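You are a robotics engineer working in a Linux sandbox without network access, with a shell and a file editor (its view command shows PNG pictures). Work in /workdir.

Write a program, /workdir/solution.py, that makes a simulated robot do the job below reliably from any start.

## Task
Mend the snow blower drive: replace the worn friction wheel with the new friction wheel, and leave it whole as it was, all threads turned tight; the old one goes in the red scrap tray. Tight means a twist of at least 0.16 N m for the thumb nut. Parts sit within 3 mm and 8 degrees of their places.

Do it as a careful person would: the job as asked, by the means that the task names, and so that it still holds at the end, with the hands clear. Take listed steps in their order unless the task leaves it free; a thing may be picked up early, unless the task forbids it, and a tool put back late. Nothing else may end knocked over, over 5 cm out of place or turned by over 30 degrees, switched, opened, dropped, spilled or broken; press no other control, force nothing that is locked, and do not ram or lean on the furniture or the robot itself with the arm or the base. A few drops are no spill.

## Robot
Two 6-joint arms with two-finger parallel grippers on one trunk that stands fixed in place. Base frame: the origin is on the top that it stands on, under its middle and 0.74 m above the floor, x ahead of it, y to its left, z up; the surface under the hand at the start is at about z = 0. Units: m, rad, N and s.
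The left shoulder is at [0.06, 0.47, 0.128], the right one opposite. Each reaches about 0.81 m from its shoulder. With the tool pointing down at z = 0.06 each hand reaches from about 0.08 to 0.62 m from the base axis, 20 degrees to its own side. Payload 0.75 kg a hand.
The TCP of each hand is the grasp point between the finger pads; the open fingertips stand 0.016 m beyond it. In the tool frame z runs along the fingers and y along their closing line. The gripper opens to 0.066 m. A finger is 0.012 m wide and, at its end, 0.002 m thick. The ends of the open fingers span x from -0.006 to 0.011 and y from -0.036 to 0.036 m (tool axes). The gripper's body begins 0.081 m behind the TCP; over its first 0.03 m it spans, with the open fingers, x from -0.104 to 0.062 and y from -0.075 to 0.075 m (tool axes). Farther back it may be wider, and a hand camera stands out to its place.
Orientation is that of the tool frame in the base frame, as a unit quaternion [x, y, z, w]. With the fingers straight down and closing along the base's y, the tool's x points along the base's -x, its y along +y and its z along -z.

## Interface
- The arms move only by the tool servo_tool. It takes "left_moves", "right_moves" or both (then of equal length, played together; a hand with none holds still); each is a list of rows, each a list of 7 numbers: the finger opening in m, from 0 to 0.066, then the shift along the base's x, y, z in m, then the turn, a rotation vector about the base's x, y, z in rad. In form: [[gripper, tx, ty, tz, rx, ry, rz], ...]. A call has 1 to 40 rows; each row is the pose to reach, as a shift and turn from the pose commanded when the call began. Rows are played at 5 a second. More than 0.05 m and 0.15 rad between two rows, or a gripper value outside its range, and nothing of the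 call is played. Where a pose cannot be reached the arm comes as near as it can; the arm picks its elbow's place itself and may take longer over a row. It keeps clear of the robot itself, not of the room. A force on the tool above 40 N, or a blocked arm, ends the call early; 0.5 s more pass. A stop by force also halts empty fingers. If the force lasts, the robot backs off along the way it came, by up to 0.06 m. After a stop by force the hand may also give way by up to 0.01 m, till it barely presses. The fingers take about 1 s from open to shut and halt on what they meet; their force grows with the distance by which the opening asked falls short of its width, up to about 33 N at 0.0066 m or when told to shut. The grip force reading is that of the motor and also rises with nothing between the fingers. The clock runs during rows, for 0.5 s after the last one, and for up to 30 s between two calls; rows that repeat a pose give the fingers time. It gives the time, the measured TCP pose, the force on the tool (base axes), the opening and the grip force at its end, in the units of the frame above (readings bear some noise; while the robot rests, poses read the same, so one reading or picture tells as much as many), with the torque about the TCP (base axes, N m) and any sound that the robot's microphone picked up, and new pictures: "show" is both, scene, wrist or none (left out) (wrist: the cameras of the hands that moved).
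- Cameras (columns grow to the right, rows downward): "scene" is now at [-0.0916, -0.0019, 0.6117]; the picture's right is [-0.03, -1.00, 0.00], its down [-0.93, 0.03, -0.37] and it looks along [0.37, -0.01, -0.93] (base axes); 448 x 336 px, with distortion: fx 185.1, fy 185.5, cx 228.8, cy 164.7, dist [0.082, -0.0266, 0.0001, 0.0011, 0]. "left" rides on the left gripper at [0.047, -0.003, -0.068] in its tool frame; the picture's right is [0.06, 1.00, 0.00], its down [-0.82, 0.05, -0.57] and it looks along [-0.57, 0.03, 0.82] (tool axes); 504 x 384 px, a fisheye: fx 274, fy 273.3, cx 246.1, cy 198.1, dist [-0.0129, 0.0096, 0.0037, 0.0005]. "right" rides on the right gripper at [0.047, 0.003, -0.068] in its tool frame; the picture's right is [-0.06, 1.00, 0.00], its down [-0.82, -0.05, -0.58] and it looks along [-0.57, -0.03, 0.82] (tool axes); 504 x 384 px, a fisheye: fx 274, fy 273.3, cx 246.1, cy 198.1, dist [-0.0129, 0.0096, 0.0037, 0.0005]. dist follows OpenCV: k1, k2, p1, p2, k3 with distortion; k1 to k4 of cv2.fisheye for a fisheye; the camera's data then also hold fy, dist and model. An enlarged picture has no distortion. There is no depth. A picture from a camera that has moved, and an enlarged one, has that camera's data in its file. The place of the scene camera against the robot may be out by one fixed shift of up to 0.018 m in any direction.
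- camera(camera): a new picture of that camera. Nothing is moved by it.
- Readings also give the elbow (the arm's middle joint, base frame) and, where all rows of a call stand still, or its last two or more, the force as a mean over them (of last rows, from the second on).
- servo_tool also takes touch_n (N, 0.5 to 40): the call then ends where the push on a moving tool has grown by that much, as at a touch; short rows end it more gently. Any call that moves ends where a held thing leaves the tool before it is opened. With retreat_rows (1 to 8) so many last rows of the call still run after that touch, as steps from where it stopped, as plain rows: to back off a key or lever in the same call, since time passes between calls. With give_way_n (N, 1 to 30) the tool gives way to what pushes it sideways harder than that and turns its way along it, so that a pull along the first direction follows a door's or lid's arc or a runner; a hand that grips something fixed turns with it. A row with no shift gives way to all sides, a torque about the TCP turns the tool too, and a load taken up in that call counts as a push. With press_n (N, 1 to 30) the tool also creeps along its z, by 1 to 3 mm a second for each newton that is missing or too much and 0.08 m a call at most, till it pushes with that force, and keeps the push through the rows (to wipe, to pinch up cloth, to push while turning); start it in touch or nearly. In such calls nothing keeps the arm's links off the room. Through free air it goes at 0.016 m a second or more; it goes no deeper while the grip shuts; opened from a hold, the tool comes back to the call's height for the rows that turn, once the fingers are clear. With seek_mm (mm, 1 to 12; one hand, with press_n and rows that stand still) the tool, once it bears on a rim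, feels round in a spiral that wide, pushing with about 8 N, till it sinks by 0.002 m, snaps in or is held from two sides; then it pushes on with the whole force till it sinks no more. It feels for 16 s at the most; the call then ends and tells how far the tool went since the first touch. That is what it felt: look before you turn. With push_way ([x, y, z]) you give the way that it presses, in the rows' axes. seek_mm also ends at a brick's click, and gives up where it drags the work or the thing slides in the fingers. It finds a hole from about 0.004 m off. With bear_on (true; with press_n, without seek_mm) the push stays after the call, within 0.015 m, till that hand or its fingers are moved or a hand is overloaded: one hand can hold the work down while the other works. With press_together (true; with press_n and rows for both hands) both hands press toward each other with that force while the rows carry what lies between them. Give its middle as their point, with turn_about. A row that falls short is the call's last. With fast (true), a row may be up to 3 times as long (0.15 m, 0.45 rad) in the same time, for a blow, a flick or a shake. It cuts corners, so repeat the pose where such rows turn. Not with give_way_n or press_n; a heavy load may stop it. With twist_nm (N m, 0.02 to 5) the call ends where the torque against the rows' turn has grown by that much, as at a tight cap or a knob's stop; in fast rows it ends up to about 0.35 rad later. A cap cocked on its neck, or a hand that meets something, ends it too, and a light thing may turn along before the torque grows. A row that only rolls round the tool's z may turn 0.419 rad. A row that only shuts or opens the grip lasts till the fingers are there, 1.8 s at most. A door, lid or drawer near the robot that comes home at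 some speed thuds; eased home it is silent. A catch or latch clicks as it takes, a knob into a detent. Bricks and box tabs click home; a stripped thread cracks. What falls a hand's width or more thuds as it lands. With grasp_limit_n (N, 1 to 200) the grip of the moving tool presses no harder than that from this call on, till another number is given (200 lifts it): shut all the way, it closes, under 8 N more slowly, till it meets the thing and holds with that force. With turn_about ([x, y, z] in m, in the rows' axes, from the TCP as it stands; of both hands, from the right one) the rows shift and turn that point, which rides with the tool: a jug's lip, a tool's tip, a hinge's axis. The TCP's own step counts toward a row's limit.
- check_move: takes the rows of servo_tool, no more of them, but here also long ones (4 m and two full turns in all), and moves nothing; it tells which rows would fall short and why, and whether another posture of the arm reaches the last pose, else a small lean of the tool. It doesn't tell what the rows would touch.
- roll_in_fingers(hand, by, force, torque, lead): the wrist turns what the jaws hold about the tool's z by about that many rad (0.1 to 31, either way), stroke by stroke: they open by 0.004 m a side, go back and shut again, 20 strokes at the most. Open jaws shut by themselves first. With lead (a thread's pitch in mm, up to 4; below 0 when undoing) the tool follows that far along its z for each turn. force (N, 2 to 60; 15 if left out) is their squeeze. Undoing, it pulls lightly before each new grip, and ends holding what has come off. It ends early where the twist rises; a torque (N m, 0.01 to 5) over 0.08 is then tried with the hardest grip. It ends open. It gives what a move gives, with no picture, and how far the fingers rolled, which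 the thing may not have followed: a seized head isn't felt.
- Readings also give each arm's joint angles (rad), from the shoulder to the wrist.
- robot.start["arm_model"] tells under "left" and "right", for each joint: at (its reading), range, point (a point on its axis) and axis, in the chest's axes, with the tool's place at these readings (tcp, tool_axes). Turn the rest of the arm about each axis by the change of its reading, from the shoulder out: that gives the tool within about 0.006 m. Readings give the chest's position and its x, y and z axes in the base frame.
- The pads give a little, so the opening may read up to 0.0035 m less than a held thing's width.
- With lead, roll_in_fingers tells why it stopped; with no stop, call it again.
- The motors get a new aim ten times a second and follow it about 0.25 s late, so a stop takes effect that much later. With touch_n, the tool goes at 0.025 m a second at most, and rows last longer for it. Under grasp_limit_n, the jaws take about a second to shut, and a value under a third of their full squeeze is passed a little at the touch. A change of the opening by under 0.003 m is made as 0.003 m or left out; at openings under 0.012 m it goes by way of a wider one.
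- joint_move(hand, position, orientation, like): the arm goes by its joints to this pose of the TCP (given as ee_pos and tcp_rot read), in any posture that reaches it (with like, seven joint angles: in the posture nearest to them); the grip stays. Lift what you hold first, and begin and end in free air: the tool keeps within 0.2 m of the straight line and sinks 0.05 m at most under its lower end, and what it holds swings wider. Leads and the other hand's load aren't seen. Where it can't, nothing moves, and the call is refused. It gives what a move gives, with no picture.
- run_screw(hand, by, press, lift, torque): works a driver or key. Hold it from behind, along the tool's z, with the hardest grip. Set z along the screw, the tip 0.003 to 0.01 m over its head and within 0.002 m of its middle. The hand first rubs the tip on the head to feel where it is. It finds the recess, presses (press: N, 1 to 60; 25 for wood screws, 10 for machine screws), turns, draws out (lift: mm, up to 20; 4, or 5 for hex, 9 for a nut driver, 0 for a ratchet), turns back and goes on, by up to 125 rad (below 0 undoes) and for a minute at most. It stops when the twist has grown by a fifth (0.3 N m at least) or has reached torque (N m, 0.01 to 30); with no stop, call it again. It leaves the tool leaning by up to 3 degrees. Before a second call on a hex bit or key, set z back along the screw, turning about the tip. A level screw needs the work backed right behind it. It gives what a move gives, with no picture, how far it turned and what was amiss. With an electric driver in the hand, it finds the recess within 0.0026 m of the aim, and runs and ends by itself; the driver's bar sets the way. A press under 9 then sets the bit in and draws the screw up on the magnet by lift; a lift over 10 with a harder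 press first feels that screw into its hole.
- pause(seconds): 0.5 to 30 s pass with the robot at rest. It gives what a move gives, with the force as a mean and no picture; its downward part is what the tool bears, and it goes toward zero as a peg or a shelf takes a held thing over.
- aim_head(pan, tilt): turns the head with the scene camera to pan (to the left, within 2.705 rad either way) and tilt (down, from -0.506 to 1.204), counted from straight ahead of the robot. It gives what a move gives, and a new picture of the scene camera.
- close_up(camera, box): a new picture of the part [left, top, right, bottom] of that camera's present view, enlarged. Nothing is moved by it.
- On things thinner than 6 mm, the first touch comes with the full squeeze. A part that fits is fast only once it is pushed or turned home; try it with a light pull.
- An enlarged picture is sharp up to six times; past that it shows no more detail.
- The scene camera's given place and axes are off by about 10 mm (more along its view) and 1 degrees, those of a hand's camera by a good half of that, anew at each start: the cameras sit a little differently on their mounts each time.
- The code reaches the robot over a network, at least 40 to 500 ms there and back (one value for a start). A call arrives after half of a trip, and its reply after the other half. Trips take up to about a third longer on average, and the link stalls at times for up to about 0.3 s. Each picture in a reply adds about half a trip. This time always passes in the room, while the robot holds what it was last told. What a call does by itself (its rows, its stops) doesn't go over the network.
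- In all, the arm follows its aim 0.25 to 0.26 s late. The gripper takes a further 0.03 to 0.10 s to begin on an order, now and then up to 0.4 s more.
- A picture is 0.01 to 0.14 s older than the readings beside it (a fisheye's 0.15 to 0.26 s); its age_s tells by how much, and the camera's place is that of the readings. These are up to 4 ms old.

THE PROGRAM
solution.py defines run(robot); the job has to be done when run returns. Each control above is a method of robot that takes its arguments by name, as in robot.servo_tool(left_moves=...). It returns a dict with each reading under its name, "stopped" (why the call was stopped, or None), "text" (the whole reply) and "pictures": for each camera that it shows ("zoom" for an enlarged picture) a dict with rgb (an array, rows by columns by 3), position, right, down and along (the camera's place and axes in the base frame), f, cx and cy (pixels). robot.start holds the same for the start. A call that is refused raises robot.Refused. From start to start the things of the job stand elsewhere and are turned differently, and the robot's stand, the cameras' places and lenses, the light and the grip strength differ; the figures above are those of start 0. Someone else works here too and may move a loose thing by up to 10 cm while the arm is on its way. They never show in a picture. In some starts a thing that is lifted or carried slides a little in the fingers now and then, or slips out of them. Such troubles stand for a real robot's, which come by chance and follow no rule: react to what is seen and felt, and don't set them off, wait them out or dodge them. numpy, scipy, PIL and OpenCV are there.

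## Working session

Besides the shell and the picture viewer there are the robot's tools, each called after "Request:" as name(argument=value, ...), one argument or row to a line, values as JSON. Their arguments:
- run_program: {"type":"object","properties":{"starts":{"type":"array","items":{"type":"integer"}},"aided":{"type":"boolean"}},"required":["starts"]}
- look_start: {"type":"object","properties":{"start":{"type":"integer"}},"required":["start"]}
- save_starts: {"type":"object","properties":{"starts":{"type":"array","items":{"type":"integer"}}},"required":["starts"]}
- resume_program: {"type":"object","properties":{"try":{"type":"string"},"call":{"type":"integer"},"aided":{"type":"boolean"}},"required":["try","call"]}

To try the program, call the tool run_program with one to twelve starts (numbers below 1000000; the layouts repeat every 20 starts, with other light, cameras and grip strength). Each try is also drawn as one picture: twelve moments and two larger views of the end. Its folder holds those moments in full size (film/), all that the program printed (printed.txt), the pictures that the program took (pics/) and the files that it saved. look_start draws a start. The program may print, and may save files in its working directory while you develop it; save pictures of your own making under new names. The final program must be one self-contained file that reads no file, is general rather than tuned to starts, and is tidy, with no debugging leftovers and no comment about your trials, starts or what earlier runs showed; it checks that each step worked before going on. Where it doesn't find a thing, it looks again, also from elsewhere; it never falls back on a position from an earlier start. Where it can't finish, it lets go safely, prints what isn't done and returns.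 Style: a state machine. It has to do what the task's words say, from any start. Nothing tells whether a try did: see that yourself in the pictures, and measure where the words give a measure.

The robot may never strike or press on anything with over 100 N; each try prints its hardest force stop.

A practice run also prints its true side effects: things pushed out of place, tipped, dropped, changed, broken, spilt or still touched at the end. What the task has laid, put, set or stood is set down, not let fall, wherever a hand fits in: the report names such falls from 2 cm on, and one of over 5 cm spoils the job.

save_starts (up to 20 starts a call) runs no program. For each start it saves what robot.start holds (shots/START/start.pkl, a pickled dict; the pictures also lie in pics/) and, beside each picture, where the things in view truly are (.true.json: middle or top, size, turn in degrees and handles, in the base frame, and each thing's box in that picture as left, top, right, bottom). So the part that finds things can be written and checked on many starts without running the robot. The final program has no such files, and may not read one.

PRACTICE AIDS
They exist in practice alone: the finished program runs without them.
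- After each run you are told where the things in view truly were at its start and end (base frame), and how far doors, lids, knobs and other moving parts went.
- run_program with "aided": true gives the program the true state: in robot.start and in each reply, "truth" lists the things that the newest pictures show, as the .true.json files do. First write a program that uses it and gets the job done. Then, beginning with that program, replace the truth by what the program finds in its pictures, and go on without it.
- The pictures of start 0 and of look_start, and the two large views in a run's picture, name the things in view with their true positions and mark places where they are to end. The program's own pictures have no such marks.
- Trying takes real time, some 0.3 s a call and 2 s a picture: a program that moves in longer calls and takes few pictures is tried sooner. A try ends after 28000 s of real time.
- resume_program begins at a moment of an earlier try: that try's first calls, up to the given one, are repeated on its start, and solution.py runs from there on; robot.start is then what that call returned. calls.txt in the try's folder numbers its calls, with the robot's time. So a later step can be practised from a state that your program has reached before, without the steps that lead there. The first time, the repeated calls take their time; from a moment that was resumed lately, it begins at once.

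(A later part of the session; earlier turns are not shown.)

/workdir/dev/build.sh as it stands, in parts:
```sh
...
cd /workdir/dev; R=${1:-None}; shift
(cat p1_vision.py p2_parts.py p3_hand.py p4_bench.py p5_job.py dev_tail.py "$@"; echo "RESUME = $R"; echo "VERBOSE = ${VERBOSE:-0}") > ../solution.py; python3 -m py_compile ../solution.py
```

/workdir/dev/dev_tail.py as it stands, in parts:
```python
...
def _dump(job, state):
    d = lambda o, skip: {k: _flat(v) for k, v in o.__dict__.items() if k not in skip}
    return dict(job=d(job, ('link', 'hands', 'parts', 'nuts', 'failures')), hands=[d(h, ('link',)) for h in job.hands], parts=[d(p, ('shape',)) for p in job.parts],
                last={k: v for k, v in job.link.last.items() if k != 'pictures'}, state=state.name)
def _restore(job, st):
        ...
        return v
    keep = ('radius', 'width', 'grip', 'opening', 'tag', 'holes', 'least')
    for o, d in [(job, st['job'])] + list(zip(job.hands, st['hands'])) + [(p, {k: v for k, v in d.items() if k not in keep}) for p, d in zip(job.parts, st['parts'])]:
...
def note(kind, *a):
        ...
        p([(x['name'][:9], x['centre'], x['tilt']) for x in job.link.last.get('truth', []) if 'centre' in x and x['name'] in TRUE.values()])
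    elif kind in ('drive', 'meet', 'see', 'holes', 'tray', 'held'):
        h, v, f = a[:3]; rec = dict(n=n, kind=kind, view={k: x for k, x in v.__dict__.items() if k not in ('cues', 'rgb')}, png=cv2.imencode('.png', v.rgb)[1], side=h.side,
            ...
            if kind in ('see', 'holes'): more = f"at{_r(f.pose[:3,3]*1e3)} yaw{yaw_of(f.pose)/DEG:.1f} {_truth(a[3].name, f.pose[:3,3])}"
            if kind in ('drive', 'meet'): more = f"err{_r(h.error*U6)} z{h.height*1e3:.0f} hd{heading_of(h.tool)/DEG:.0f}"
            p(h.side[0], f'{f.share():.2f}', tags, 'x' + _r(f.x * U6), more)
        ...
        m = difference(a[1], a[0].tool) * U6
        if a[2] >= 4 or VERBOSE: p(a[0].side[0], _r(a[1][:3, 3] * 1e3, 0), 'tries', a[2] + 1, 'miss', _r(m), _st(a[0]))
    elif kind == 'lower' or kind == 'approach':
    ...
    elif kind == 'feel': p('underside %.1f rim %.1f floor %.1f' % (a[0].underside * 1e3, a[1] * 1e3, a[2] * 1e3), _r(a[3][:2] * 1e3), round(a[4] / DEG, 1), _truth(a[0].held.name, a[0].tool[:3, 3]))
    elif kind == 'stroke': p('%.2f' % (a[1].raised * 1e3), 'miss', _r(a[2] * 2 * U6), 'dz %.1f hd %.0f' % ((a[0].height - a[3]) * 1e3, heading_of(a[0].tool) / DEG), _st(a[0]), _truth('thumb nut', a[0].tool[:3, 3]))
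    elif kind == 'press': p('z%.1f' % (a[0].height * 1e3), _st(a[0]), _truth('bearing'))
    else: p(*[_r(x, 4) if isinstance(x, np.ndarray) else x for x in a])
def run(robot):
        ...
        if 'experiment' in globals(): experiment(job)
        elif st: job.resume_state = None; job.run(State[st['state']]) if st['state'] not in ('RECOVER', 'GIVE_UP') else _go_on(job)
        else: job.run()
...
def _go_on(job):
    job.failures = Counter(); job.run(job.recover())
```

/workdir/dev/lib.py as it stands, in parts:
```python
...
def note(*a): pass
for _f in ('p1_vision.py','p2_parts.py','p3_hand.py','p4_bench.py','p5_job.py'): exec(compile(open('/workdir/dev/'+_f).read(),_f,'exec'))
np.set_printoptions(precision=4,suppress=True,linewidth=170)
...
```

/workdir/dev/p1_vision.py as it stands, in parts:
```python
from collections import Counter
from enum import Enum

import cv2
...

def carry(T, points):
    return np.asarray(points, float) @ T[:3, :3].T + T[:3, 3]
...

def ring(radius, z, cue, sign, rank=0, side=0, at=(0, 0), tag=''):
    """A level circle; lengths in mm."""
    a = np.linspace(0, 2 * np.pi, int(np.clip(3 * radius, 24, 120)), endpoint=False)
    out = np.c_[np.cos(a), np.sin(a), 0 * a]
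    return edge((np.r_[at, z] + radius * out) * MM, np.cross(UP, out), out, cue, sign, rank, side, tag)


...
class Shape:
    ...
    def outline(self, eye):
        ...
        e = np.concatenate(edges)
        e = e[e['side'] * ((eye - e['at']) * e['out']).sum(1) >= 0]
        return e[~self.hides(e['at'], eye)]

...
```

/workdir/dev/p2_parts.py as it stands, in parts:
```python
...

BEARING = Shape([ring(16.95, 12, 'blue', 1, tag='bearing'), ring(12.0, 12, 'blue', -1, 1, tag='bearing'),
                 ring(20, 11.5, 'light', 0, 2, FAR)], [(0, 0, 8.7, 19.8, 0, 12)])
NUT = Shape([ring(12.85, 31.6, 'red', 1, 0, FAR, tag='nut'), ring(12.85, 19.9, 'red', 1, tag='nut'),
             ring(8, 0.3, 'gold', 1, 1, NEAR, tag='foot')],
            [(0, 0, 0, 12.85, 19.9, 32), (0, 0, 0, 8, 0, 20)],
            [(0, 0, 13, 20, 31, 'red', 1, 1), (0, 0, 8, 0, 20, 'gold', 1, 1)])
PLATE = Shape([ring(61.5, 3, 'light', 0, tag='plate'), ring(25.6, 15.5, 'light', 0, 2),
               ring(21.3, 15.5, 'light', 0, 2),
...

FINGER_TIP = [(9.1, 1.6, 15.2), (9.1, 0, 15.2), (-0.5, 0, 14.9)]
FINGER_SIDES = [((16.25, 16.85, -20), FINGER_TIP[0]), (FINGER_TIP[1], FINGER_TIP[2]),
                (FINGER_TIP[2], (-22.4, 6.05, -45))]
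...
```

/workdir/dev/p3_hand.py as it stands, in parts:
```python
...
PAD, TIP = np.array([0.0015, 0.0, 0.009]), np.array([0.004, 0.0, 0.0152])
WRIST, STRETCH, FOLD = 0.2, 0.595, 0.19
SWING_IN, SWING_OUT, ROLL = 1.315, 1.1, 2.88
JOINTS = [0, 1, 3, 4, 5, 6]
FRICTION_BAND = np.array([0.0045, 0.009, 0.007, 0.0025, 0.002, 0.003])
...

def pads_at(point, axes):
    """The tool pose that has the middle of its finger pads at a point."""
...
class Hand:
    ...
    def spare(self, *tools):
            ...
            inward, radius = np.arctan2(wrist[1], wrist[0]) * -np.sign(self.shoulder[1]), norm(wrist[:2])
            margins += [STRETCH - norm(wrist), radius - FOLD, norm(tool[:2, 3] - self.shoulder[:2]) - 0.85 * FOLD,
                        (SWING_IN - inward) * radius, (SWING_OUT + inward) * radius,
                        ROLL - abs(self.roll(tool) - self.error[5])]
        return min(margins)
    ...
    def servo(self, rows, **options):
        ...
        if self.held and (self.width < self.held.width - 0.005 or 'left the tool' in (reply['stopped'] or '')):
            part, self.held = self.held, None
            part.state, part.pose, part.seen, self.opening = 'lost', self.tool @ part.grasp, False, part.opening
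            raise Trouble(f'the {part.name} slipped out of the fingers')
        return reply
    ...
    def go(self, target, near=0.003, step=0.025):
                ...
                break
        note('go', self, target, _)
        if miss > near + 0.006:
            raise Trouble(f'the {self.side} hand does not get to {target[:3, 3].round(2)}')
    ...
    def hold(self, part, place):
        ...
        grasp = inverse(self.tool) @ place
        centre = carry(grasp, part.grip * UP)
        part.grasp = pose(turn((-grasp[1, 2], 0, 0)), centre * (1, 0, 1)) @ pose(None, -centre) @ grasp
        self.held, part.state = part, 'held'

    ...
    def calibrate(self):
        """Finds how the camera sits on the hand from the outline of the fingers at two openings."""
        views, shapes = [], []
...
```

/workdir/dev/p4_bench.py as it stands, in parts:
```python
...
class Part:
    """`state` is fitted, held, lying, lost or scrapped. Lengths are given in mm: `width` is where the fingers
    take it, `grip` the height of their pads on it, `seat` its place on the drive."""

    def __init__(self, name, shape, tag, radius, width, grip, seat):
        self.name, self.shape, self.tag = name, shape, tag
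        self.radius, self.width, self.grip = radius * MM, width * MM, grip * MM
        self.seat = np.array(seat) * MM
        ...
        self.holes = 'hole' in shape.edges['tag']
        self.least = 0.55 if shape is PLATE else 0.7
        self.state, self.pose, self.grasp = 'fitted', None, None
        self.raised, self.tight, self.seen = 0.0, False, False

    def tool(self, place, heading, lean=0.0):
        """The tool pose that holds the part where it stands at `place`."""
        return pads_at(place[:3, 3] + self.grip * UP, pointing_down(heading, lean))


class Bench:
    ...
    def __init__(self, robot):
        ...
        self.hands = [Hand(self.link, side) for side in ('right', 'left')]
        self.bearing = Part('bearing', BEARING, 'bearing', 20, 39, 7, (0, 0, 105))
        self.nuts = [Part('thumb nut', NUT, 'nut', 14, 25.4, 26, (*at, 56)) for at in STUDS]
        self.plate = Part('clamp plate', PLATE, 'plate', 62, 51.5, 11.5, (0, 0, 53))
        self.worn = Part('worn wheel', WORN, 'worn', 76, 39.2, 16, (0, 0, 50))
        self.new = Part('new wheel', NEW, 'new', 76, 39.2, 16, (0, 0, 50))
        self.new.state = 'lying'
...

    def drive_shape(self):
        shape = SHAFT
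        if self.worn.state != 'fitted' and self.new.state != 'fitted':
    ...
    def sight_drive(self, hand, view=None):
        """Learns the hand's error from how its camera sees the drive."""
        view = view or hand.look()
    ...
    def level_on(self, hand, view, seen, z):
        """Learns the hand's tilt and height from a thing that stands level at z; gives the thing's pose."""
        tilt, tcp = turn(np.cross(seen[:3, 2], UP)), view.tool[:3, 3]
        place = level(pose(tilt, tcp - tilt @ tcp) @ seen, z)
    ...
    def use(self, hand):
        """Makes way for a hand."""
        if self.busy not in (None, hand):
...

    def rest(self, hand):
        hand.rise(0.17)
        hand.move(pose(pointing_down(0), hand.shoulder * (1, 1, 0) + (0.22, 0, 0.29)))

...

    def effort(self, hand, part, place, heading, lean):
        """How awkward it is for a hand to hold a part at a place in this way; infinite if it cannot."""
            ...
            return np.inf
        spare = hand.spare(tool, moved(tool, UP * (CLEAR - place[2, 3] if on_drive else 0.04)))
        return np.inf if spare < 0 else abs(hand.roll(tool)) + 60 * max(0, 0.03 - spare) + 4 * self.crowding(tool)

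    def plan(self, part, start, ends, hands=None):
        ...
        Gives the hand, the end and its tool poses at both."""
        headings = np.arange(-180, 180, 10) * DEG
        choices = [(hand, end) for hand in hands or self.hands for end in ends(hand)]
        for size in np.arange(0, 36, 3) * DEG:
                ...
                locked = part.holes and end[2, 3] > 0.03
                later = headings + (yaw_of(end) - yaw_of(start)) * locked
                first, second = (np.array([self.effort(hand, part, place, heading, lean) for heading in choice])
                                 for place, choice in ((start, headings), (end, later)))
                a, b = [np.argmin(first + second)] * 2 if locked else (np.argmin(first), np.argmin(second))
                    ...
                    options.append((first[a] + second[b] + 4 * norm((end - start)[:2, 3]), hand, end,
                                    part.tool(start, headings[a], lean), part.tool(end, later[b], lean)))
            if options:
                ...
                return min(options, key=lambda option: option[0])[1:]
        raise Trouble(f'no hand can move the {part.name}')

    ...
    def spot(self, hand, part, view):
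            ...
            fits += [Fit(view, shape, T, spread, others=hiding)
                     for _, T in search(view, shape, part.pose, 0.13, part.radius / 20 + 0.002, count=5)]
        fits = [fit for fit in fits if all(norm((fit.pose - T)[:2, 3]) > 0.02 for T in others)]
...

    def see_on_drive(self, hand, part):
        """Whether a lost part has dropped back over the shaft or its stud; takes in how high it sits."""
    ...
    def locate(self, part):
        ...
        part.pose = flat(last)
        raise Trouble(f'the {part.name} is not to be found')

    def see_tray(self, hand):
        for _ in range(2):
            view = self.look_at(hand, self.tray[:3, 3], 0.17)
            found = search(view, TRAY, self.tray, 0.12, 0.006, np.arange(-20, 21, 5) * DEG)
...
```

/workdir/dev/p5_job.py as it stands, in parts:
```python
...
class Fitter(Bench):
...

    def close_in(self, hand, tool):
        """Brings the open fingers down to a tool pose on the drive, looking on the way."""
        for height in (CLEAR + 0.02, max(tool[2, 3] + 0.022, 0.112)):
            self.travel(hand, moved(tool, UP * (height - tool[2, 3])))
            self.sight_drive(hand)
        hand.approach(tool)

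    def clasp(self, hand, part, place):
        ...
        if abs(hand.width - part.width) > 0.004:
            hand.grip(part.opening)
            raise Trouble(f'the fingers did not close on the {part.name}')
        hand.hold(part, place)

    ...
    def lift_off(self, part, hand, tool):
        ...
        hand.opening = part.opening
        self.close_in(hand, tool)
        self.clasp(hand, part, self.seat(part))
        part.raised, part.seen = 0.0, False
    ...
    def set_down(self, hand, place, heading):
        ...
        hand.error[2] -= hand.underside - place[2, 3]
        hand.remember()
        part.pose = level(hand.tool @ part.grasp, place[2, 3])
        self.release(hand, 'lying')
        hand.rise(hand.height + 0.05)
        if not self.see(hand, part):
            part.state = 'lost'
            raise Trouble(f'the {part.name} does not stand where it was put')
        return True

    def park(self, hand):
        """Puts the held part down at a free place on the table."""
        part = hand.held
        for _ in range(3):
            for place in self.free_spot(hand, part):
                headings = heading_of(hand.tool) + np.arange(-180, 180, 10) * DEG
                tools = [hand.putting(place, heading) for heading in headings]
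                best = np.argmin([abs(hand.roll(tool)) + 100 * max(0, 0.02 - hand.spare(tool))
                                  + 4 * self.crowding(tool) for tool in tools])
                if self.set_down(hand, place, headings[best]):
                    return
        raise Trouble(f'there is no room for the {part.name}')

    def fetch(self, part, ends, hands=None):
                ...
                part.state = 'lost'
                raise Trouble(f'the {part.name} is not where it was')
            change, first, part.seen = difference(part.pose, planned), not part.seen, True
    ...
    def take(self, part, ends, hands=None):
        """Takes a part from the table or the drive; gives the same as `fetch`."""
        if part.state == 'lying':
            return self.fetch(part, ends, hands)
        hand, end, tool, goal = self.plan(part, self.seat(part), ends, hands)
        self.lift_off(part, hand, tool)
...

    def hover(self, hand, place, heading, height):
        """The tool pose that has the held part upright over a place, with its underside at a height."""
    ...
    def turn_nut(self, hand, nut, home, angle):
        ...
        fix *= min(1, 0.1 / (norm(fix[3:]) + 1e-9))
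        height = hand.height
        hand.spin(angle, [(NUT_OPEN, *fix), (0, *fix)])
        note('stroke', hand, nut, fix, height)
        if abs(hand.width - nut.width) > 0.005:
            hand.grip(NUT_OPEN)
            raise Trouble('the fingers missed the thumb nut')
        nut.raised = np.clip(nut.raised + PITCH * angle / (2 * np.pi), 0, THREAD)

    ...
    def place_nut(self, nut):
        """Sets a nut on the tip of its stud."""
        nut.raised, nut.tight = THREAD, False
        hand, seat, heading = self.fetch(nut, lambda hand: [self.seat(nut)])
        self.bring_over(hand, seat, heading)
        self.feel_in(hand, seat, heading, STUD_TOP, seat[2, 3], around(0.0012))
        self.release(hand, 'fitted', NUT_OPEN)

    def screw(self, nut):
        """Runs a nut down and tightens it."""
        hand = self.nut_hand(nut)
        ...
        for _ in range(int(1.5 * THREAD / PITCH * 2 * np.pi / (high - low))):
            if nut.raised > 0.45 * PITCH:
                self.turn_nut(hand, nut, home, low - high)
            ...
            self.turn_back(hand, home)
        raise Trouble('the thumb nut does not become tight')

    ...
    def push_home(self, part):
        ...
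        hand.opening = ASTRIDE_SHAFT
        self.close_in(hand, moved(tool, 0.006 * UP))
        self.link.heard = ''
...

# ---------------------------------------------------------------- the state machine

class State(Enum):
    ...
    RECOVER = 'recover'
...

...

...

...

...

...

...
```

```bash
cd /workdir/dev; mkdir -p bak1; cp p[1-5]_*.py dev_tail.py bak1/; python3 - <<'E'
import re
def sub(f, a, b, n=1):
    s=open(f).read(); assert s.count(a)>=1, (f,a); assert n!=1 or s.count(a)==1,(f,a,s.count(a)); open(f,'w').write(s.replace(a,b))
f='p1_vision.py'
sub(f,"from collections import Counter\n","from collections import Counter\nfrom contextlib import suppress\n")
sub(f,'''def ring(radius, z, cue, sign, rank=0, side=0, at=(0, 0), tag=''):
    """A level circle; lengths in mm."""
    a = np.linspace(0, 2 * np.pi, int(np.clip(3 * radius, 24, 120)), endpoint=False)
    out = np.c_[np.cos(a), np.sin(a), 0 * a]
    return edge((np.r_[at, z] + radius * out) * MM, np.cross(UP, out), out, cue, sign, rank, side, tag)
''','''def ring(radius, z, cue, sign, rank=0, side=0, at=(0, 0), tag='', bevel=0):
    """A level circle; lengths in mm. `bevel` is +1 for the upper rim of a body seen from all sides, -1 the lower."""
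    a = np.linspace(0, 2 * np.pi, int(np.clip(3 * radius, 24, 120)), endpoint=False)
    out = np.c_[np.cos(a), np.sin(a), 0 * a]
    return edge((np.r_[at, z] + radius * out) * MM, np.cross(UP, out), unit(out + bevel * UP),
                cue, sign, rank, side, tag)
''')
sub(f,'''        e = e[e['side'] * ((eye - e['at']) * e['out']).sum(1) >= 0]
''','''        to_eye = eye - e['at']
        e = e[e['side'] * to_eye[:, 2] * (to_eye * e['out'])[:, :2].sum(1) >= 0]
''')
f='p2_parts.py'
sub(f,'''NUT = Shape([ring(12.85, 31.6, 'red', 1, 0, FAR, tag='nut'), ring(12.85, 19.9, 'red', 1, tag='nut'),
             ring(8, 0.3, 'gold', 1, 1, NEAR, tag='foot')],
            [(0, 0, 0, 12.85, 19.9, 32), (0, 0, 0, 8, 0, 20)],
            [(0, 0, 13, 20, 31, 'red', 1, 1), (0, 0, 8, 0, 20, 'gold', 1, 1)])
''','''NUT, FALLEN_NUT = nut_shape(1), nut_shape(0)
''')
sub(f,'''BEARING = Shape(''','''def nut_shape(rank):
    """The red head on its brass foot; the rank is that of all but the head's rims."""
    return Shape([ring(12.85, 31.6, 'red', 1, 0, FAR, tag='nut', bevel=1),
                  ring(12.85, 19.9, 'red', 1, 0, NEAR, tag='nut', bevel=-1),
                  ring(8, 0.3, 'gold', 1, rank, NEAR, tag='foot', bevel=-1)],
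                 [(0, 0, 0, 12.85, 19.9, 32), (0, 0, 0, 8, 0, 20)],
                 [(0, 0, 13, 20, 31, 'red', 1, rank), (0, 0, 8, 0, 20, 'gold', 1, rank)])


BEARING = Shape(''')
sub(f,'''
FINGER_TIP =''','''TRAY_WALL = Shape(tubes=[(0, 0, 85, 125, 0, 25)])
TOPPLED = 76.4 * DEG
NUT_ON_SIDE, NUT_ON_HEAD = pose(turn((0, TOPPLED, 0)), (-0.0253, 0, 0.0078)), pose(turn((0, np.pi, 0)), 0.032 * UP)

FINGER_TIP =''')
s=open(f).read()+'''

def gripper_points(opening):
    """Points (tool frame) on the outside of the open gripper, with some room to spare."""
    fingers = [(x, side * (opening / MM / 2 + y), 15 - up) for side in (-1, 1) for up in range(0, 96, 8)
               for x in np.linspace(-4 - 0.37 * up, 12 + 0.2 * up, 4) for y in (0, 5 + 0.43 * up)]
    body = [(x, y, -78) for x in np.linspace(-108, 66, 13) for y in np.linspace(-78, 78, 12)]
    camera = [(x, y, -50) for x in (45, 70) for y in (-20, 0, 20)]
    return np.array(fingers + body + camera) * MM
'''
open(f,'w').write(s)
f='p3_hand.py'
sub(f,"WRIST, STRETCH, FOLD = 0.2, 0.595, 0.19\n","WRIST, ARM, STRETCH, FOLD = 0.2, 0.606, 0.595, 0.19\n")
sub(f,"SWING_IN, SWING_OUT, ROLL = 1.315, 1.1, 2.88\n","SWING_IN, SWING_OUT, ROLL, LEAST_BEND = 1.315, 1.1, 2.88, 0.3\nHEADINGS = np.arange(-180, 180, 10) * DEG\n")
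sub(f,'''            margins += [STRETCH''','''            slope = np.arctan2(wrist[2], radius) - np.arccos(min(1, norm(wrist) / ARM))
            bend = np.arccos(np.r_[np.cos(slope) * unit(wrist[:2]), np.sin(slope)] @ tool[:3, 2])
            margins += [STRETCH''')
sub(f,'''                        ROLL - abs(self.roll(tool) - self.error[5])]''','''                        ROLL - abs(self.roll(tool) - self.error[5]), (bend - LEAST_BEND) * WRIST]''')
sub(f,'''        centre = carry(grasp, part.grip * UP)
        part.grasp = pose(turn((-grasp[1, 2], 0, 0)), centre * (1, 0, 1)) @ pose(None, -centre) @ grasp
''','''        centre, axis = carry(grasp, part.grip * UP), grasp[:3, 2]
        part.grasp = pose(onto(axis, axis * (1, 0, 1)), centre * (1, 0, 1)) @ pose(None, -centre) @ grasp
''')
sub(f,'''def pads_at(''','''def lean_to_right(grasp):
    """The lean of the tool that stands a thing upright which has this pose in the fingers."""
    return np.arctan2(-grasp[0, 2], -grasp[2, 2])


def pads_at(''')
sub(f,'''        note('go', self, target, _)
''','''        note('go', self, target)
''')
sub(f,'''            part, self.held = self.held, None
            part.state, part.pose, part.seen, self.opening = 'lost', self.tool @ part.grasp, False, part.opening
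''','''            part, self.held, self.opening = self.held, None, self.held.opening
            part.lose(self.tool @ part.grasp)
''')
sub(f,'''        """Finds how the camera sits on the hand from the outline of the fingers at two openings."""''','''        """Finds how the camera sits on the hand from the outline of the fingers; gives whether it did."""''')
f='p1_vision.py'
sub(f,'''def carry(T''','''def onto(a, b):
    """The least turn that takes direction a to direction b."""
    axis = np.cross(a, b)
    return turn(unit(axis) * np.arctan2(norm(axis), a @ b))


def carry(T''')
sub('dev_tail.py',"if a[2] >= 4 or VERBOSE: p(a[0].side[0], _r(a[1][:3, 3] * 1e3, 0), 'tries', a[2] + 1, 'miss', _r(m), _st(a[0]))","if norm(m * (1, 1, .5, 0, 0, 0)) > 20 or VERBOSE: p(a[0].side[0], _r(a[1][:3, 3] * 1e3, 0), 'miss', _r(m), _st(a[0]))")
sub('dev_tail.py',"'dz %.1f hd %.0f' % ((a[0].height - a[3]) * 1e3, heading_of(a[0].tool) / DEG)","'hd %.0f' % (heading_of(a[0].tool) / DEG)")

f='p4_bench.py'
sub(f,'''"""`state` is fitted, held, lying, lost or scrapped. Lengths are given in mm: `width` is where the fingers
    take it, `grip` the height of their pads on it, `seat` its place on the drive."""''',
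'''"""`state` is fitted (on the drive, `raised` above its seat), held, lying (upright on the table), astray (any
    other way), lost or scrapped. Lengths are given in mm: `width` is where the fingers take it, `grip` the height
    of their pads on it, `seat` its place on the drive."""''')
sub(f,'''    def __init__(self, name, shape, tag, radius, width, grip, seat):
        self.name, self.shape, self.tag = name, shape, tag
''','''    def __init__(self, name, shape, radius, width, grip, seat):
        self.name, self.shape = name, shape
''')
sub(f,'''        self.least = 0.55 if shape is PLATE else 0.7
''','''        self.least = 0.55 if shape is PLATE else 0.7
        self.step = self.radius / 20 + 0.002
        self.gripper = gripper_points(self.opening)
''')
sub(f,'''        self.raised, self.tight, self.seen = 0.0, False, False

    def tool(self, place, heading, lean=0.0):
        """The tool pose that holds the part where it stands at `place`."""
        return pads_at(place[:3, 3] + self.grip * UP, pointing_down(heading, lean))
''','''        self.raised, self.tight, self.seen, self.counted = 0.0, False, False, False

    def middle(self, place):
        return carry(place, self.grip * UP)

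    def tool(self, place, heading, lean=0.0):
        """The tool pose that holds the part where it is at `place`, with the pads flat on its sides."""
        axes, axis = pointing_down(heading, lean), place[:3, 2]
        closing = axes[:, 1]
        return pads_at(self.middle(place), onto(closing, closing - axis * (closing @ axis)) @ axes)

    def lose(self, place):
        """Takes in that the part is no longer known to be as it was; `place` is where to look first."""
        self.state, self.pose = 'lost', place
        self.raised, self.tight, self.seen, self.counted = 0.0, False, False, False
''')
sub(f,"Part('bearing', BEARING, 'bearing', 20","Part('bearing', BEARING, 20")
sub(f,"NUT, 'nut', 14","NUT, 14"); sub(f,"PLATE, 'plate', 62","PLATE, 62"); sub(f,"WORN, 'worn', 76","WORN, 76"); sub(f,"NEW, 'new', 76","NEW, 76")
sub(f,"    def drive_shape(self):\n","    def drive_shape(self, without=None):\n")
sub(f,'''            if part.state == 'fitted':
                own = clamped''','''            if part.state == 'fitted' and part is not without:
                own = clamped''')
sub(f,'''        hand.remember()
        return fit

    def meet_drive''','''        hand.remember()
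        return view

    def confirm(self, part, view):
        """Checks in a picture that a thumb nut or the bearing sits on the drive as it is thought to."""
        seat = self.seat(part)
        fit = Fit(view, part.shape, seat, [0.0007, 0.0007, 0.003, 0.01, 0.01, 0.01], slack=0.004,
                  others=[(self.drive_shape(without=part), self.drive)])
        note('confirm', part, fit, seat)
        if fit.share() < 0.5 or norm((fit.pose - seat)[:3, 3]) > 0.004:
            part.lose(seat)
            raise Trouble(f'the {part.name} does not sit as it should')

    def meet_drive''')
sub(f,'''        """Learns the hand's error from how its camera sees the drive."""''','''        """Learns the hand's error from how its camera sees the drive; gives the picture."""''')
sub(f,'''    def effort(self''','''    def strain(self, hand, part, tool, lift=0.04):
        """How awkward a tool pose at a part is, with what the gripper would meet there; infinite out of reach."""
        spare = hand.spare(tool, moved(tool, lift * UP))
        if spare < 0:
            return np.inf
        cost = abs(hand.roll(tool)) + 60 * max(0, 0.03 - spare) + 4 * self.crowding(tool)
        if part.state == 'astray' or tool[2, 3] < 0.05:
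            things = [(self.drive_shape(without=part), self.drive), (TRAY_WALL, self.tray),
                      *((other.shape, other.pose) for other in self.parts
                        if other.state == 'lying' and other is not part)]
            cost += 0.5 * sum(shape.hides(carry(inverse(T) @ tool, part.gripper), 10 * UP).sum() for shape, T in things)
        return cost

    def effort(self''')
sub(f,'''        spare = hand.spare(tool, moved(tool, UP * (CLEAR - place[2, 3] if on_drive else 0.04)))
        return np.inf if spare < 0 else abs(hand.roll(tool)) + 60 * max(0, 0.03 - spare) + 4 * self.crowding(tool)
''','''        return self.strain(hand, part, tool, CLEAR - place[2, 3] if on_drive else 0.04)
''')
sub(f,'''        headings = np.arange(-180, 180, 10) * DEG
        choices''','''        choices''')
sub(f,"later = headings +","later = HEADINGS +"); sub(f,"((start, headings), (end, later))","((start, HEADINGS), (end, later))"); sub(f,"part.tool(start, headings[a]","part.tool(start, HEADINGS[a]")
sub(f,'''        raise Trouble(f'no hand can move the {part.name}')''','''        if part.state == 'lying':
            part.state = 'astray'
        raise Trouble(f'no hand can move the {part.name} from where it is')''')
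sub(f,"0.13, part.radius / 20 + 0.002, count=5","0.13, part.step, count=5")
sub(f,"        tilt, tcp = turn(np.cross(seen[:3, 2], UP)), view","        tilt, tcp = onto(seen[:3, 2], UP), view")
s=open(f).read(); a=s.index("    def see_on_drive"); b=s.index("    def see_tray"); open(f,'w').write(s[:a]+s[b:])

f='p5_job.py'
s=open(f).read(); a=s.index("\n\n# ---------------------------------------------------------------- the state machine"); open(f,'w').write(s[:a])
sub(f,'''    def close_in(self, hand, tool):
        """Brings the open fingers down to a tool pose on the drive, looking on the way."""
        for height in (CLEAR + 0.02, max(tool[2, 3] + 0.022, 0.112)):
            self.travel(hand, moved(tool, UP * (height - tool[2, 3])))
            self.sight_drive(hand)
        hand.approach(tool)
''','''    def close_in(self, hand, part, tool):
        """Brings the open fingers down to a tool pose at a part on the drive, looking on the way."""
        for height in (CLEAR + 0.02, max(tool[2, 3] + 0.022, 0.112)):
            self.travel(hand, moved(tool, UP * (height - tool[2, 3])))
            view = self.sight_drive(hand)
        if not part.holes and part is not self.worn:
            self.confirm(part, view)
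        hand.approach(tool)
''')
sub(f,"self.close_in(hand, tool)\n        self.clasp","self.close_in(hand, part, tool)\n        self.clasp")
sub(f,"self.close_in(hand, tool)\n        return","self.close_in(hand, nut, tool)\n        return")
sub(f,"self.close_in(hand, moved(tool, 0.006","self.close_in(hand, part, moved(tool, 0.006")
sub(f,'''            hand.grip(part.opening)
            raise Trouble(f'the fingers did not''','''            hand.grip(part.opening)
            part.lose(place)
            raise Trouble(f'the fingers did not''')
sub(f,'''            part.state = 'lost'
            raise Trouble(f'the {part.name} does not stand''','''            part.lose(part.pose)
            raise Trouble(f'the {part.name} does not stand''')
sub(f,'''                part.state = 'lost'
                raise Trouble(f'the {part.name} is not where''','''                part.lose(planned)
                raise Trouble(f'the {part.name} is not where''')
sub(f,'''                headings = heading_of(hand.tool) + np.arange(-180, 180, 10) * DEG
                tools = [hand.putting(place, heading) for heading in headings]
                best = np.argmin([abs(hand.roll(tool)) + 100 * max(0, 0.02 - hand.spare(tool))
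                                  + 4 * self.crowding(tool) for tool in tools])
                if self.set_down(hand, place, headings[best]):
''','''                heading = min(HEADINGS, key=lambda heading: self.strain(hand, part, hand.putting(place, heading)))
                if self.set_down(hand, place, heading):
''')
sub(f,'''        height = hand.height
        hand.spin(angle, [(NUT_OPEN, *fix), (0, *fix)])
        note('stroke', hand, nut, fix, height)''','''        hand.spin(angle, [(NUT_OPEN, *fix), (0, *fix)])
        note('stroke', hand, nut, fix)''')
sub(f,'''            hand.grip(NUT_OPEN)
            raise Trouble('the fingers missed''','''            hand.grip(NUT_OPEN)
            nut.lose(self.seat(nut))
            raise Trouble('the fingers missed''')
sub(f,"        nut.raised, nut.tight = THREAD, False\n        hand, seat, heading = self.fetch(nut, lambda hand: [self.seat(nut)])",
      "        hand, seat, heading = self.fetch(nut, lambda hand: [self.drive @ flat(nut.seat + THREAD * UP)])")
sub(f,"        self.release(hand, 'fitted', NUT_OPEN)\n","        self.release(hand, 'fitted', NUT_OPEN)\n        nut.raised, nut.counted = THREAD, True\n")
sub(f,'''        """Runs a nut down and tightens it."""''','''        """Runs a nut down, briskly while its turns are counted, and tightens it. If it will not, it is taken off."""''')
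sub(f,"            if nut.raised > 0.45 * PITCH:","            if nut.counted and nut.raised > 0.45 * PITCH:")
sub(f,"        raise Trouble('the thumb nut does not become tight')","        nut.raised = THREAD\n        self.park(self.unscrew(nut))\n        raise Trouble('the thumb nut does not become tight')")
E
cat > p6_rescue.py <<'E'


# ---------------------------------------------------------------- parts that have slipped or fallen

LEANS = (-32 * DEG, 52 * DEG)
PICK_LEAN = -30 * DEG


class Rescuer(Fitter):
    """Finds lost parts however they lie, and stands them upright at a free place."""

    def fit_anyhow(self, hand, view, part, guesses, span=0.0):
        """The pose, at any tilt, of a part that lies within `span` of one of the guessed poses; None if it does not."""
        shape = FALLEN_NUT if part in self.nuts else part.shape.without('hole')
        twins = [other.middle(self.seat(other) if other.state == 'fitted' else other.pose) for other in self.parts
                 if other is not part and other.shape is part.shape and other.state != 'lost']
        if span:
            found = [found for T in guesses for found in search(view, shape, T, span, part.step, count=6)]
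            guesses = [T for _, T in sorted(found, key=lambda found: -found[0])]
        guesses = [T for T in guesses if all(norm(part.middle(T) - twin) > 0.022 for twin in twins)]
        fits = [Fit(view, shape, T, [0.004, 0.004, 0.004, 0.08, 0.08, 0.01], T @ flat(part.grip * UP),
                    others=[(self.drive_shape(), self.drive)]) for T in guesses[:12]]
        fit = max(fits, key=lambda fit: fit.share(least=36), default=None)
        note('any', hand, view, fit, part)
        return fit.pose if fit and fit.share(least=36) > part.least else None

    def restings(self, part, point):
        """The poses in which a part may come to rest at a point of a level surface."""
        if part not in self.nuts:
            return [flat(point)]
        return [flat(point), flat(point) @ NUT_ON_HEAD, *(flat(point, yaw) @ NUT_ON_SIDE for yaw in HEADINGS[::2])]

    def find_on_drive(self, hand, part):
        """Looks for a part on the shaft or its stud, upright or cocked, and then on top of the drive."""
        small = part.radius < 0.05
        view = self.look_at(hand, self.drive[:3, 3] + 0.07 * UP, 0.11)
        if small:
            self.sight_drive(hand, view)
        seat = self.drive @ flat(part.seat)
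        perches = [moved(seat, z * UP) for z in (0, THREAD, 0.02)]
        perches += [seat @ flat(0.009 * UP, yaw) @ pose(turn((0, 22 * DEG, 0))) for yaw in HEADINGS[::4] if small]
        place = self.fit_anyhow(hand, view, part, perches)
        if place is None:
            place = self.fit_anyhow(hand, view, part, self.restings(part, self.drive[:3, 3] + 0.06 * UP), 0.07)
        return place

    def find_on_table(self, hand, part, point):
        """Looks for a part round a point of the table, and at what it finds again from close by."""
        for distance, span in ((0.17, 0.13), (0.11, 0.025)):
            tool = pose(pointing_down(0), point + distance * UP)
            if self.room[1][cell(point)] < 0.06 or hand.spare(tool) < -0.07:
                return None
            height = max(distance, CLEAR + 0.02) if norm(point - self.drive[:3, 3]) < 0.2 else distance
            place = self.fit_anyhow(hand, self.look_at(hand, point, height), part, self.restings(part, point), span)
            if place is None:
                return None
            point = part.middle(place) * (1, 1, 0)
        return place

    def locate(self, part):
        """Looks for a lost part at its last place, then round about, and takes in how it lies."""
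        last = part.middle(part.pose) * (1, 1, 0)
        near_drive = norm(last - self.drive[:3, 3]) < 0.1
        place = self.find_on_drive(self.busy, part) if near_drive else None
        for offset, _ in around(0.14)[near_drive:]:
            if place is None:
                hand = min(self.hands, key=lambda hand: norm(hand.shoulder - last - offset) - 0.1 * (hand is self.busy))
                place = self.find_on_table(hand, part, last + offset)
        if place is None:
            raise Trouble(f'the {part.name} is not to be found')
        shift = part.middle(place) - part.middle(self.drive @ flat(part.seat))
        upright = tilt_of(place) < (14 if part in self.nuts else 7) * DEG
        part.state, part.pose = 'astray', place
        if upright and norm(shift[:2]) < 0.004:
            part.state = 'fitted'
            part.raised = np.clip(shift[2], 0, THREAD) if part in self.nuts else shift[2] * (shift[2] > 0.005)
        elif upright and place[2, 3] < 0.015:
            part.state, part.pose = 'lying', level(place, TRAY_FLOOR * (norm((place - self.tray)[:2, 3]) < 0.09))
        note('found', part, place)

    def reach_for(self, part):
        """The hand, heading and lean for a part that lies astray; at best they let it be stood upright at once."""
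        def cost(way):
            hand, tool = way[0], part.tool(part.pose, *way[1:])
            righting = lean_to_right(inverse(tool) @ part.pose)
            return (self.strain(hand, part, tool, 0.06) + 2 * np.arccos(min(1, -tool[2, 2])) + 10 * abs(tool[2, 1])
                    + 3 * abs(righting) + 4 * (not LEANS[0] < righting < LEANS[1]))

        best = min(((hand, heading, share * PICK_LEAN) for hand in self.hands for heading in HEADINGS
                    for share in (0, 0.5, -0.5, 1, -1)), key=cost)
        note('reach', part, best, cost(best))
        if not np.isfinite(cost(best)):
            raise Trouble(f'the {part.name} lies out of reach')
        return best

    def pick_up(self, part):
        """Takes hold of a part that lies astray; gives the hand."""
        hand, heading, lean = self.reach_for(part)
        hand.opening = part.opening
        for height, span in ((0.06, 0.025), (0.03, 0.006)):
            self.travel(hand, moved(part.tool(part.pose, heading, lean), height * UP))
            place = self.fit_anyhow(hand, hand.look(), part, [part.pose], span)
            if place is None:
                part.lose(part.pose)
                raise Trouble(f'the {part.name} is not where it was')
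            part.pose = place
        tool = part.tool(part.pose, heading, lean)
        hand.go(hand.eased(moved(tool, 0.026 * UP)))
        hand.approach(moved(tool, 0.018 * UP))
        if hand.lower(moved(tool, -0.001 * UP)):
            hand.shift(0.002 * UP)
        self.clasp(hand, part, part.pose)
        hand.rise(hand.height + 0.03, step=0.006)
        return hand

    def put_aside(self, hand):
        """Sets what is held down at a free place by feel: upright if the tool can lean so far, else on its side
        and turned so that the next grasp can right it. It has to be looked for afterwards."""
        part = hand.held
        righting = lean_to_right(part.grasp)
        upright = LEANS[0] < righting < LEANS[1] or part not in self.nuts
        lean = np.clip(righting - np.sign(righting) * TOPPLED * (not upright), *LEANS)

        def cost(way):
            point, heading = way
            poses = [(heading, lean)] + [(heading + np.pi * (righting < 0), PICK_LEAN)] * (not upright)
            return sum(self.strain(hand, part, pads_at(point, pointing_down(*axes))) for axes in poses)

        height = part.grip if upright else part.radius
        ways = [(place[:3, 3] + height * UP, heading) for place in self.free_spot(hand, part) for heading in HEADINGS]
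        if not ways or not np.isfinite(cost(min(ways, key=cost))):
            raise Trouble(f'there is no room for the {part.name}')
        point, heading = min(ways, key=cost)
        tool = pads_at(point, pointing_down(heading, lean))
        note('aside', part, point, heading / DEG, lean / DEG, cost((point, heading)))
        self.travel(hand, moved(tool, 0.045 * UP))
        self.let_down(hand, moved(tool, -0.03 * UP))

    def let_down(self, hand, target):
        """Lowers what is held toward a tool pose until it bears on something, and lets go."""
        part = hand.held
        if not hand.lower(target):
            raise Trouble(f'the {part.name} does not come to rest')
        place = hand.tool @ part.grasp
        self.release(hand, 'lost')
        part.lose(place)
        hand.rise(hand.height + 0.05)
E
cat > p7_job.py <<'E'


# ---------------------------------------------------------------- the state machine

class State(Enum):
    SURVEY = 'find the drive, the new wheel and the tray'
    PULL_BEARING = 'pull the bearing off'
    UNDO_NUTS = 'take the thumb nuts off'
    LIFT_PLATE = 'lift the clamp plate off'
    SCRAP_WHEEL = 'put the worn wheel in the scrap tray'
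    FIT_WHEEL = 'put the new wheel on'
    FIT_PLATE = 'put the clamp plate on'
    SCREW_NUTS = 'screw the thumb nuts on tight'
    FIT_BEARING = 'put the bearing on'
    PUSH_BEARING = 'push the bearing home'
    INSPECT = 'check the whole'
    RECOVER = 'get the hand clear'
    SEARCH = 'find a lost part'
    RETRIEVE = 'pick up a fallen part'
    GIVE_UP = 'give up'
    DONE = 'done'


STEPS = list(State)[:list(State).index(State.RECOVER)]
PATIENCE = {State.SEARCH: 3, State.RETRIEVE: 8}


class Job(Rescuer):
    """One method for each state; it gives the next one. A step that fails is taken up again after RECOVER."""

    def __init__(self, robot):
        super().__init__(robot)
        self.step, self.failures, self.retrievals = State.SURVEY, Counter(), Counter()

    def run(self):
        state = self.step
        while state is not State.DONE:
            if state in STEPS:
                self.step = state
            note('state', self, state)
            try:
                state = getattr(self, state.name.lower())()
            except Trouble as trouble:
                print(f'While trying to {state.value}: {trouble}.')
                note('trouble', self)
                self.failures[state] += 1
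                state = State.RECOVER if self.failures[state] < PATIENCE.get(state, 6) else State.GIVE_UP

    # the steps of the job

    def survey(self):
        for hand in self.hands:
            for inward in (0.0, 0.08, -0.08):
                self.rest(hand, inward)
                if hand.calibrate():
                    break
            else:
                raise Trouble(f'the {hand.side} camera does not show its fingers')
        self.drive = self.scan(self.drive_shape(), 0.004, np.arange(0, 120, 15) * DEG, 0.45, 'drive')
        for hand in self.hands:
            hand.known_errors.clear()
        for hand in sorted(self.hands, key=lambda hand: norm(hand.shoulder - self.drive[:3, 3])):
            self.meet_drive(hand)
        self.use(None)
        self.scan_tray()
        self.new.pose = self.scan(NEW, 0.006, [0.0], 0.6, 'new wheel')
        self.map_room()
        return State.PULL_BEARING

    def pull_bearing(self):
        if self.bearing.state == 'fitted':
            self.take_off(self.bearing)
        return State.UNDO_NUTS

    def undo_nuts(self):
        for nut in self.nuts:
            if nut.state == 'fitted':
                self.park(self.unscrew(nut))
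                return State.UNDO_NUTS
        return State.LIFT_PLATE

    def lift_plate(self):
        if self.plate.state == 'fitted':
            self.take_off(self.plate)
        return State.SCRAP_WHEEL

    def scrap_wheel(self):
        if self.worn.state != 'scrapped':
            self.scrap(self.worn)
        return State.FIT_WHEEL

    def fit_wheel(self):
        if self.new.state != 'fitted' or self.new.raised:
            self.mount_disc(self.new)
        return State.FIT_PLATE

    def fit_plate(self):
        if self.plate.state != 'fitted' or self.plate.raised:
            self.mount_disc(self.plate)
        return State.SCREW_NUTS

    def screw_nuts(self):
        for nut in self.nuts:
            if nut.state == 'lying':
                self.place_nut(nut)
                return State.SCREW_NUTS
            if not nut.tight:
                self.screw(nut)
                return State.SCREW_NUTS
        return State.FIT_BEARING

    def fit_bearing(self):
        if self.bearing.state != 'fitted' or self.bearing.raised:
            self.slip_on(self.bearing)
        return State.PUSH_BEARING

    def push_bearing(self):
        if self.bearing.state != 'fitted' or self.bearing.raised:
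            return State.FIT_BEARING
        if not self.bearing.tight:
            self.push_home(self.bearing)
        return State.INSPECT

    def inspect(self):
        small = [self.bearing, *self.nuts]
        if self.worn.state != 'scrapped' or not all(part.tight for part in small):
            return State.SCRAP_WHEEL
        view = self.sight_drive(self.busy, self.look_at(self.busy, self.drive[:3, 3] + 0.09 * UP, 0.09))
        for part in small:
            self.confirm(part, view)
        hand = min(self.hands, key=lambda hand: norm(hand.shoulder - self.tray[:3, 3]))
        self.check_scrapped(hand, self.worn)
        self.use(None)
        print('The new friction wheel is on, the drive is whole and tight, and the worn wheel is in the scrap tray.')
        return State.DONE

    # trouble

    def recover(self):
        hand = self.busy
        if hand:
            hand.ease_off()
            hand.grip(hand.opening if hand.held or hand.opening else hand.width + 0.01)
            if hand.held or hand.height > 0.06:
                hand.rise(CLEAR + 0.02)
            if hand.held:
                self.put_aside(hand)
        states = [part.state for part in self.parts]
        return State.SEARCH if 'lost' in states else State.RETRIEVE if 'astray' in states else self.step

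    def search(self):
        self.locate(next(part for part in self.parts if part.state == 'lost'))
        return State.RECOVER

    def retrieve(self):
        part = next(part for part in self.parts if part.state == 'astray')
        self.retrievals[part] += 1
        if self.retrievals[part] > PATIENCE[State.RETRIEVE]:
            raise Trouble(f'the {part.name} cannot be stood upright')
        self.put_aside(self.pick_up(part))
        return State.RECOVER

    def give_up(self):
        for hand in sorted(self.hands, key=lambda hand: hand is not self.busy):
            with suppress(Trouble):
                if hand.held:
                    self.put_aside(hand)
            with suppress(Trouble):
                if hand.held:
                    self.let_down(hand, moved(hand.tool, -UP * (hand.height + 0.02)))
            with suppress(Trouble):
                hand.grip(max(hand.opening, hand.width + 0.01))
                self.rest(hand)
        print('Not done:', '; '.join(step.value for step in STEPS[STEPS.index(self.step):]) + '.')
        return State.DONE


def run(robot):
    Job(robot).run()
E
python3 - <<'E'
def sub(f, a, b):
    s=open(f).read(); assert s.count(a)==1,(f,a,s.count(a)); open(f,'w').write(s.replace(a,b))
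f='/workdir/dev/p4_bench.py'
sub(f,'''    def rest(self, hand):
        hand.rise(0.17)
        hand.move(pose(pointing_down(0), hand.shoulder * (1, 1, 0) + (0.22, 0, 0.29)))''','''    def rest(self, hand, back=0.0):
        hand.rise(0.17)
        hand.move(pose(pointing_down(0), hand.shoulder * (1, 1, 0) + (0.22 - back, 0, 0.29)))''')
sub(f,'''        """Makes way for a hand."""''','''        """Makes way for a hand; with None, leaves both at rest."""''')
sub('/workdir/dev/p7_job.py','''            for inward in (0.0, 0.08, -0.08):
                self.rest(hand, inward)''','''            for ahead in (0.0, 0.05, 0.1):
                self.rest(hand, ahead)''')
sub(f,"back=0.0","ahead=0.0"); sub(f,"0.22 - back","0.22 + ahead")
f='/workdir/dev/p5_job.py'
sub(f,'''    def hover(self''','''    def take_off(self, part):
        """Takes a part off the shaft and puts it down, where there is ample room if a hand has that."""
        ample = any(self.free_spot(hand, part, MARGINS[:1]) for hand in self.hands)
        self.park(self.take(part, lambda hand: self.free_spot(hand, part, MARGINS[:1] if ample else MARGINS))[0])

    def scrap(self, part):
        """Sets a part down in the middle of the scrap tray."""
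        def ends(hand):
            return [level(self.tray, TRAY_FLOOR)]

        hand = self.plan(part, self.seat(part) if part.state == 'fitted' else part.pose, ends)[0]
        self.see_tray(hand)
        hand, end, heading = self.take(part, ends, [hand])
        if not self.set_down(hand, end, heading):
            raise Trouble('something lies in the tray')
        self.check_scrapped(hand, part)

    def check_scrapped(self, hand, part):
        if not self.see(hand, part, self.see_tray(hand)) or norm((part.pose - self.tray)[:2, 3]) > 0.025:
            part.lose(part.pose)
            raise Trouble(f'the {part.name} does not lie in the tray')
        part.state = 'scrapped'

    def hover(self''')
f='/workdir/dev/p4_bench.py'
sub(f,'''    def see_tray(self, hand):
''','''    def see_tray(self, hand):
        """Finds the tray with a hand's camera; gives the picture."""
''')
sub(f,'''                hand.remember()
                return
            self.rest(hand)''','''                hand.remember()
                return view
            self.rest(hand)''')
f='/workdir/dev/dev_tail.py'
sub(f,"('drive', 'meet', 'see', 'holes', 'tray', 'held'):","('drive', 'meet', 'see', 'holes', 'tray', 'held', 'any'):")
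sub(f,"            if kind in ('drive', 'meet'): more","            if kind == 'any': more = f\"n{(f.edges['rank']==0).sum()} mid{_r(a[3].middle(f.pose)*1e3)} tilt{tilt_of(f.pose)/DEG:.0f} dir{np.arctan2(f.pose[1,2],f.pose[0,2])/DEG:.0f} {_truth(a[3].name, f.pose[:3,3])}\"\n            if kind in ('drive', 'meet'): more")
sub(f,"    elif kind == 'press':","""    elif kind == 'confirm': p(a[0].name, '%.2f' % a[1].share(), _r((a[1].pose - a[2])[:3, 3] * 1e3))
    elif kind == 'found': p(a[0].name, a[0].state, _r(a[0].middle(a[1]) * 1e3), 'tilt %.0f raised %.1f' % (tilt_of(a[1]) / DEG, a[0].raised * 1e3), _truth(a[0].name, a[1][:3, 3]))
    elif kind == 'reach': p(a[0].name, a[1][0].side, 'hd %.0f lean %.0f cost %.1f' % (a[1][1] / DEG, a[1][2] / DEG, a[2]))
    elif kind == 'aside': p(a[0].name, _r(a[1] * 1e3), 'hd %.0f lean %.0f cost %.1f' % a[2:])
    elif kind == 'press':""")
sub(f,"('link', 'hands', 'parts', 'nuts', 'failures')","('link', 'hands', 'parts', 'nuts', 'failures', 'retrievals')")
sub(f,"keep = ('radius', 'width', 'grip', 'opening', 'tag', 'holes', 'least')","keep = ('radius', 'width', 'grip', 'opening', 'tag', 'holes', 'least', 'step', 'gripper')")
sub(f,"        elif st: job.resume_state = None; job.run(State[st['state']]) if st['state'] not in ('RECOVER', 'GIVE_UP') else _go_on(job)","        elif st: job.run() if State[st['state']] in STEPS else _go_on(job)")
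sub(f,"    job.failures = Counter(); job.run(job.recover())","    step = job.step; job.step = State.RECOVER; orig = job.recover\n    def first():\n        job.step = step; job.recover = orig; return orig()\n    job.recover = first; job.run()")
sub('/workdir/dev/lib.py',"'p5_job.py')","'p5_job.py','p6_rescue.py','p7_job.py')")
sub('/workdir/dev/build.sh',"p5_job.py","p5_job.py p6_rescue.py p7_job.py")
E
cat > x8.py <<'E'

class Stop(Exception): pass
def _rescue(job, part):
    job.failures.clear(); job.retrievals.clear(); step = job.step
    def stop(): raise Stop
    setattr(job, step.name.lower(), stop)
    try: _go_on(job)
    except Stop: pass
    job.step = step
def experiment(job):
    rng = np.random.default_rng(SEED)
    for k, (pi, mode) in enumerate(PLAN):
        part = job.parts[pi]
        try:
            if part.state == 'fitted' and part in job.nuts: hand = job.unscrew(part); seat = job.drive @ flat(part.seat); heading = heading_of(hand.tool)
            else: hand, seat, heading = job.take(part, lambda hand: [job.drive @ flat(part.seat + THREAD * UP * (part in job.nuts))])
            off = rng.normal(0, 0.002, 3) * (1, 1, 0)
            if mode == 'seat': place, h = moved(seat, off), (rng.uniform(0.085, 0.135) if part in job.nuts else rng.uniform(0.125, 0.14) if part.radius < 0.05 else rng.uniform(0.09, 0.135))
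            elif mode == 'table': place, h = job.free_spot(hand, part)[0], rng.uniform(0.04, 0.135)
            elif mode == 'way':
                s = rng.uniform(0.15, 0.6); place, h = moved(seat, (job.free_spot(hand, part)[0] - seat)[:3, 3] * s), CLEAR
            job.travel(hand, job.hover(hand, place, heading, CLEAR)); hand.go(job.hover(hand, place, heading, h))
            hand.held = None; part.lose(hand.tool @ part.grasp); hand.link.heard = ''
            hand.grip(min(OPEN, part.width + 0.02), 6); hand.link.call('pause', seconds=2)
            note('DROP', k, part.name, mode, _r(place[:2, 3], 3), round(h, 3), hand.link.heard)
        except Trouble as t:
            note('trouble', job)
        n0 = DEV['r'].n; _rescue(job, part)
        print(k, part.name, mode, round(h, 3), '->', part.state, 'retrievals', sum(job.retrievals.values()), 'fails', sum(job.failures.values()), 'calls', DEV['r'].n - n0)
        if part.state not in ('lying', 'fitted'): break
    DEV['seq'].clear()
E
echo "SEED=1; PLAN=[(1,'table'),(2,'seat'),(3,'seat'),(0,'seat'),(1,'table'),(2,'way')]" > seed.py; ./build.sh "(24,4,492)" x8.py seed.py
```

```text
(no output)
```

Request:
resume_program(
  try="024_start4",
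  call=492,
  aided=true,
)

```text
start 4: the program crashed; ended at 1028 s after 22 calls; force stops 0; side effects: none; picture: runs/028_start4/film.png
truly, at the start (base frame, m): new friction wheel middle [0.192, -0.284, 0.012], turned -155.0 degrees; clamp plate middle [0.24, 0.0, 0.061], turned -90.0 degrees; thumb nut middle [0.29, 0.0, 0.073], turned -90.0 degrees; thumb nut middle [0.215, 0.043, 0.073], turned -90.0 degrees; thumb nut middle [0.215, -0.043, 0.073], turned -90.0 degrees; ball bearing middle [0.24, 0.0, 0.111], turned -90.0 degrees; worn friction wheel middle [0.24, 0.0, 0.062], turned -90.0 degrees; scrap top [0.23, 0.27, 0.004], turned -90.0 degrees; leaflet middle [0.463, 0.149, 0.133], turned -88.0 degrees; red scrap tray middle [0.23, 0.27, 0.013], turned -90.0 degrees
truly, at the end (base frame, m): new friction wheel middle [0.24, -0.001, 0.062], turned -91.0 degrees; clamp plate middle [0.24, -0.001, 0.061], turned -91.0 degrees; thumb nut middle [0.314, -0.045, 0.012], turned -60.0 degrees; thumb nut middle [0.291, 0.487, 0.017], turned -26.0 degrees; thumb nut middle [0.306, -0.215, 0.017], turned -120.0 degrees; ball bearing middle [0.336, -0.142, 0.006], turned -141.0 degrees; worn friction wheel middle [0.231, 0.271, 0.016], turned -119.0 degrees; scrap top [0.23, 0.27, 0.004], turned -90.0 degrees; red scrap tray middle [0.23, 0.27, 0.013], turned -90.0 degrees; leaflet middle [0.463, 0.149, 0.133], turned -88.0 degrees
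514:RECOVER wall 16
Traceback (most recent call last):
  File "solution.py", line 1942, in run
    if 'experiment' in globals(): experiment(job)
                                  ~~~~~~~~~~^^^^^
  File "solution.py", line 1981, in experiment
    n0 = DEV['r'].n; _rescue(job, part)
                     ~~~~~~~^^^^^^^^^^^
  File "solution.py", line 1960, in _rescue
    try: _go_on(job)
         ~~~~~~^^^^^
  File "solution.py", line 1953, in _go_on
    job.recover = first; job.run()
                         ~~~~~~~^^
  File "solution.py", line 1713, in run
    note('state', self, state)
    ~~~~^^^^^^^^^^^^^^^^^^^^^^
  File "solution.py", line 1894, in note
    p(f'=== {a[1].name} t={job.link.last["time"]:.0f} wall={time.time()-DEV["t0"]:.0f}'); DEV['seq'].append(f'{n}:{a[1].name[:11]}'); pickle.dump(_dump(job, a[1]), open(f'state_{n}.pkl', 'wb'))
                                                                                                                                      ~~~~~~~~~~~^^^^^^^^^^^^^^^^^^^^^^^^^^^^^^^^^^^^^^^^^^^^^^^^
AttributeError: Can't get local object '_rescue.<locals>.stop'
```

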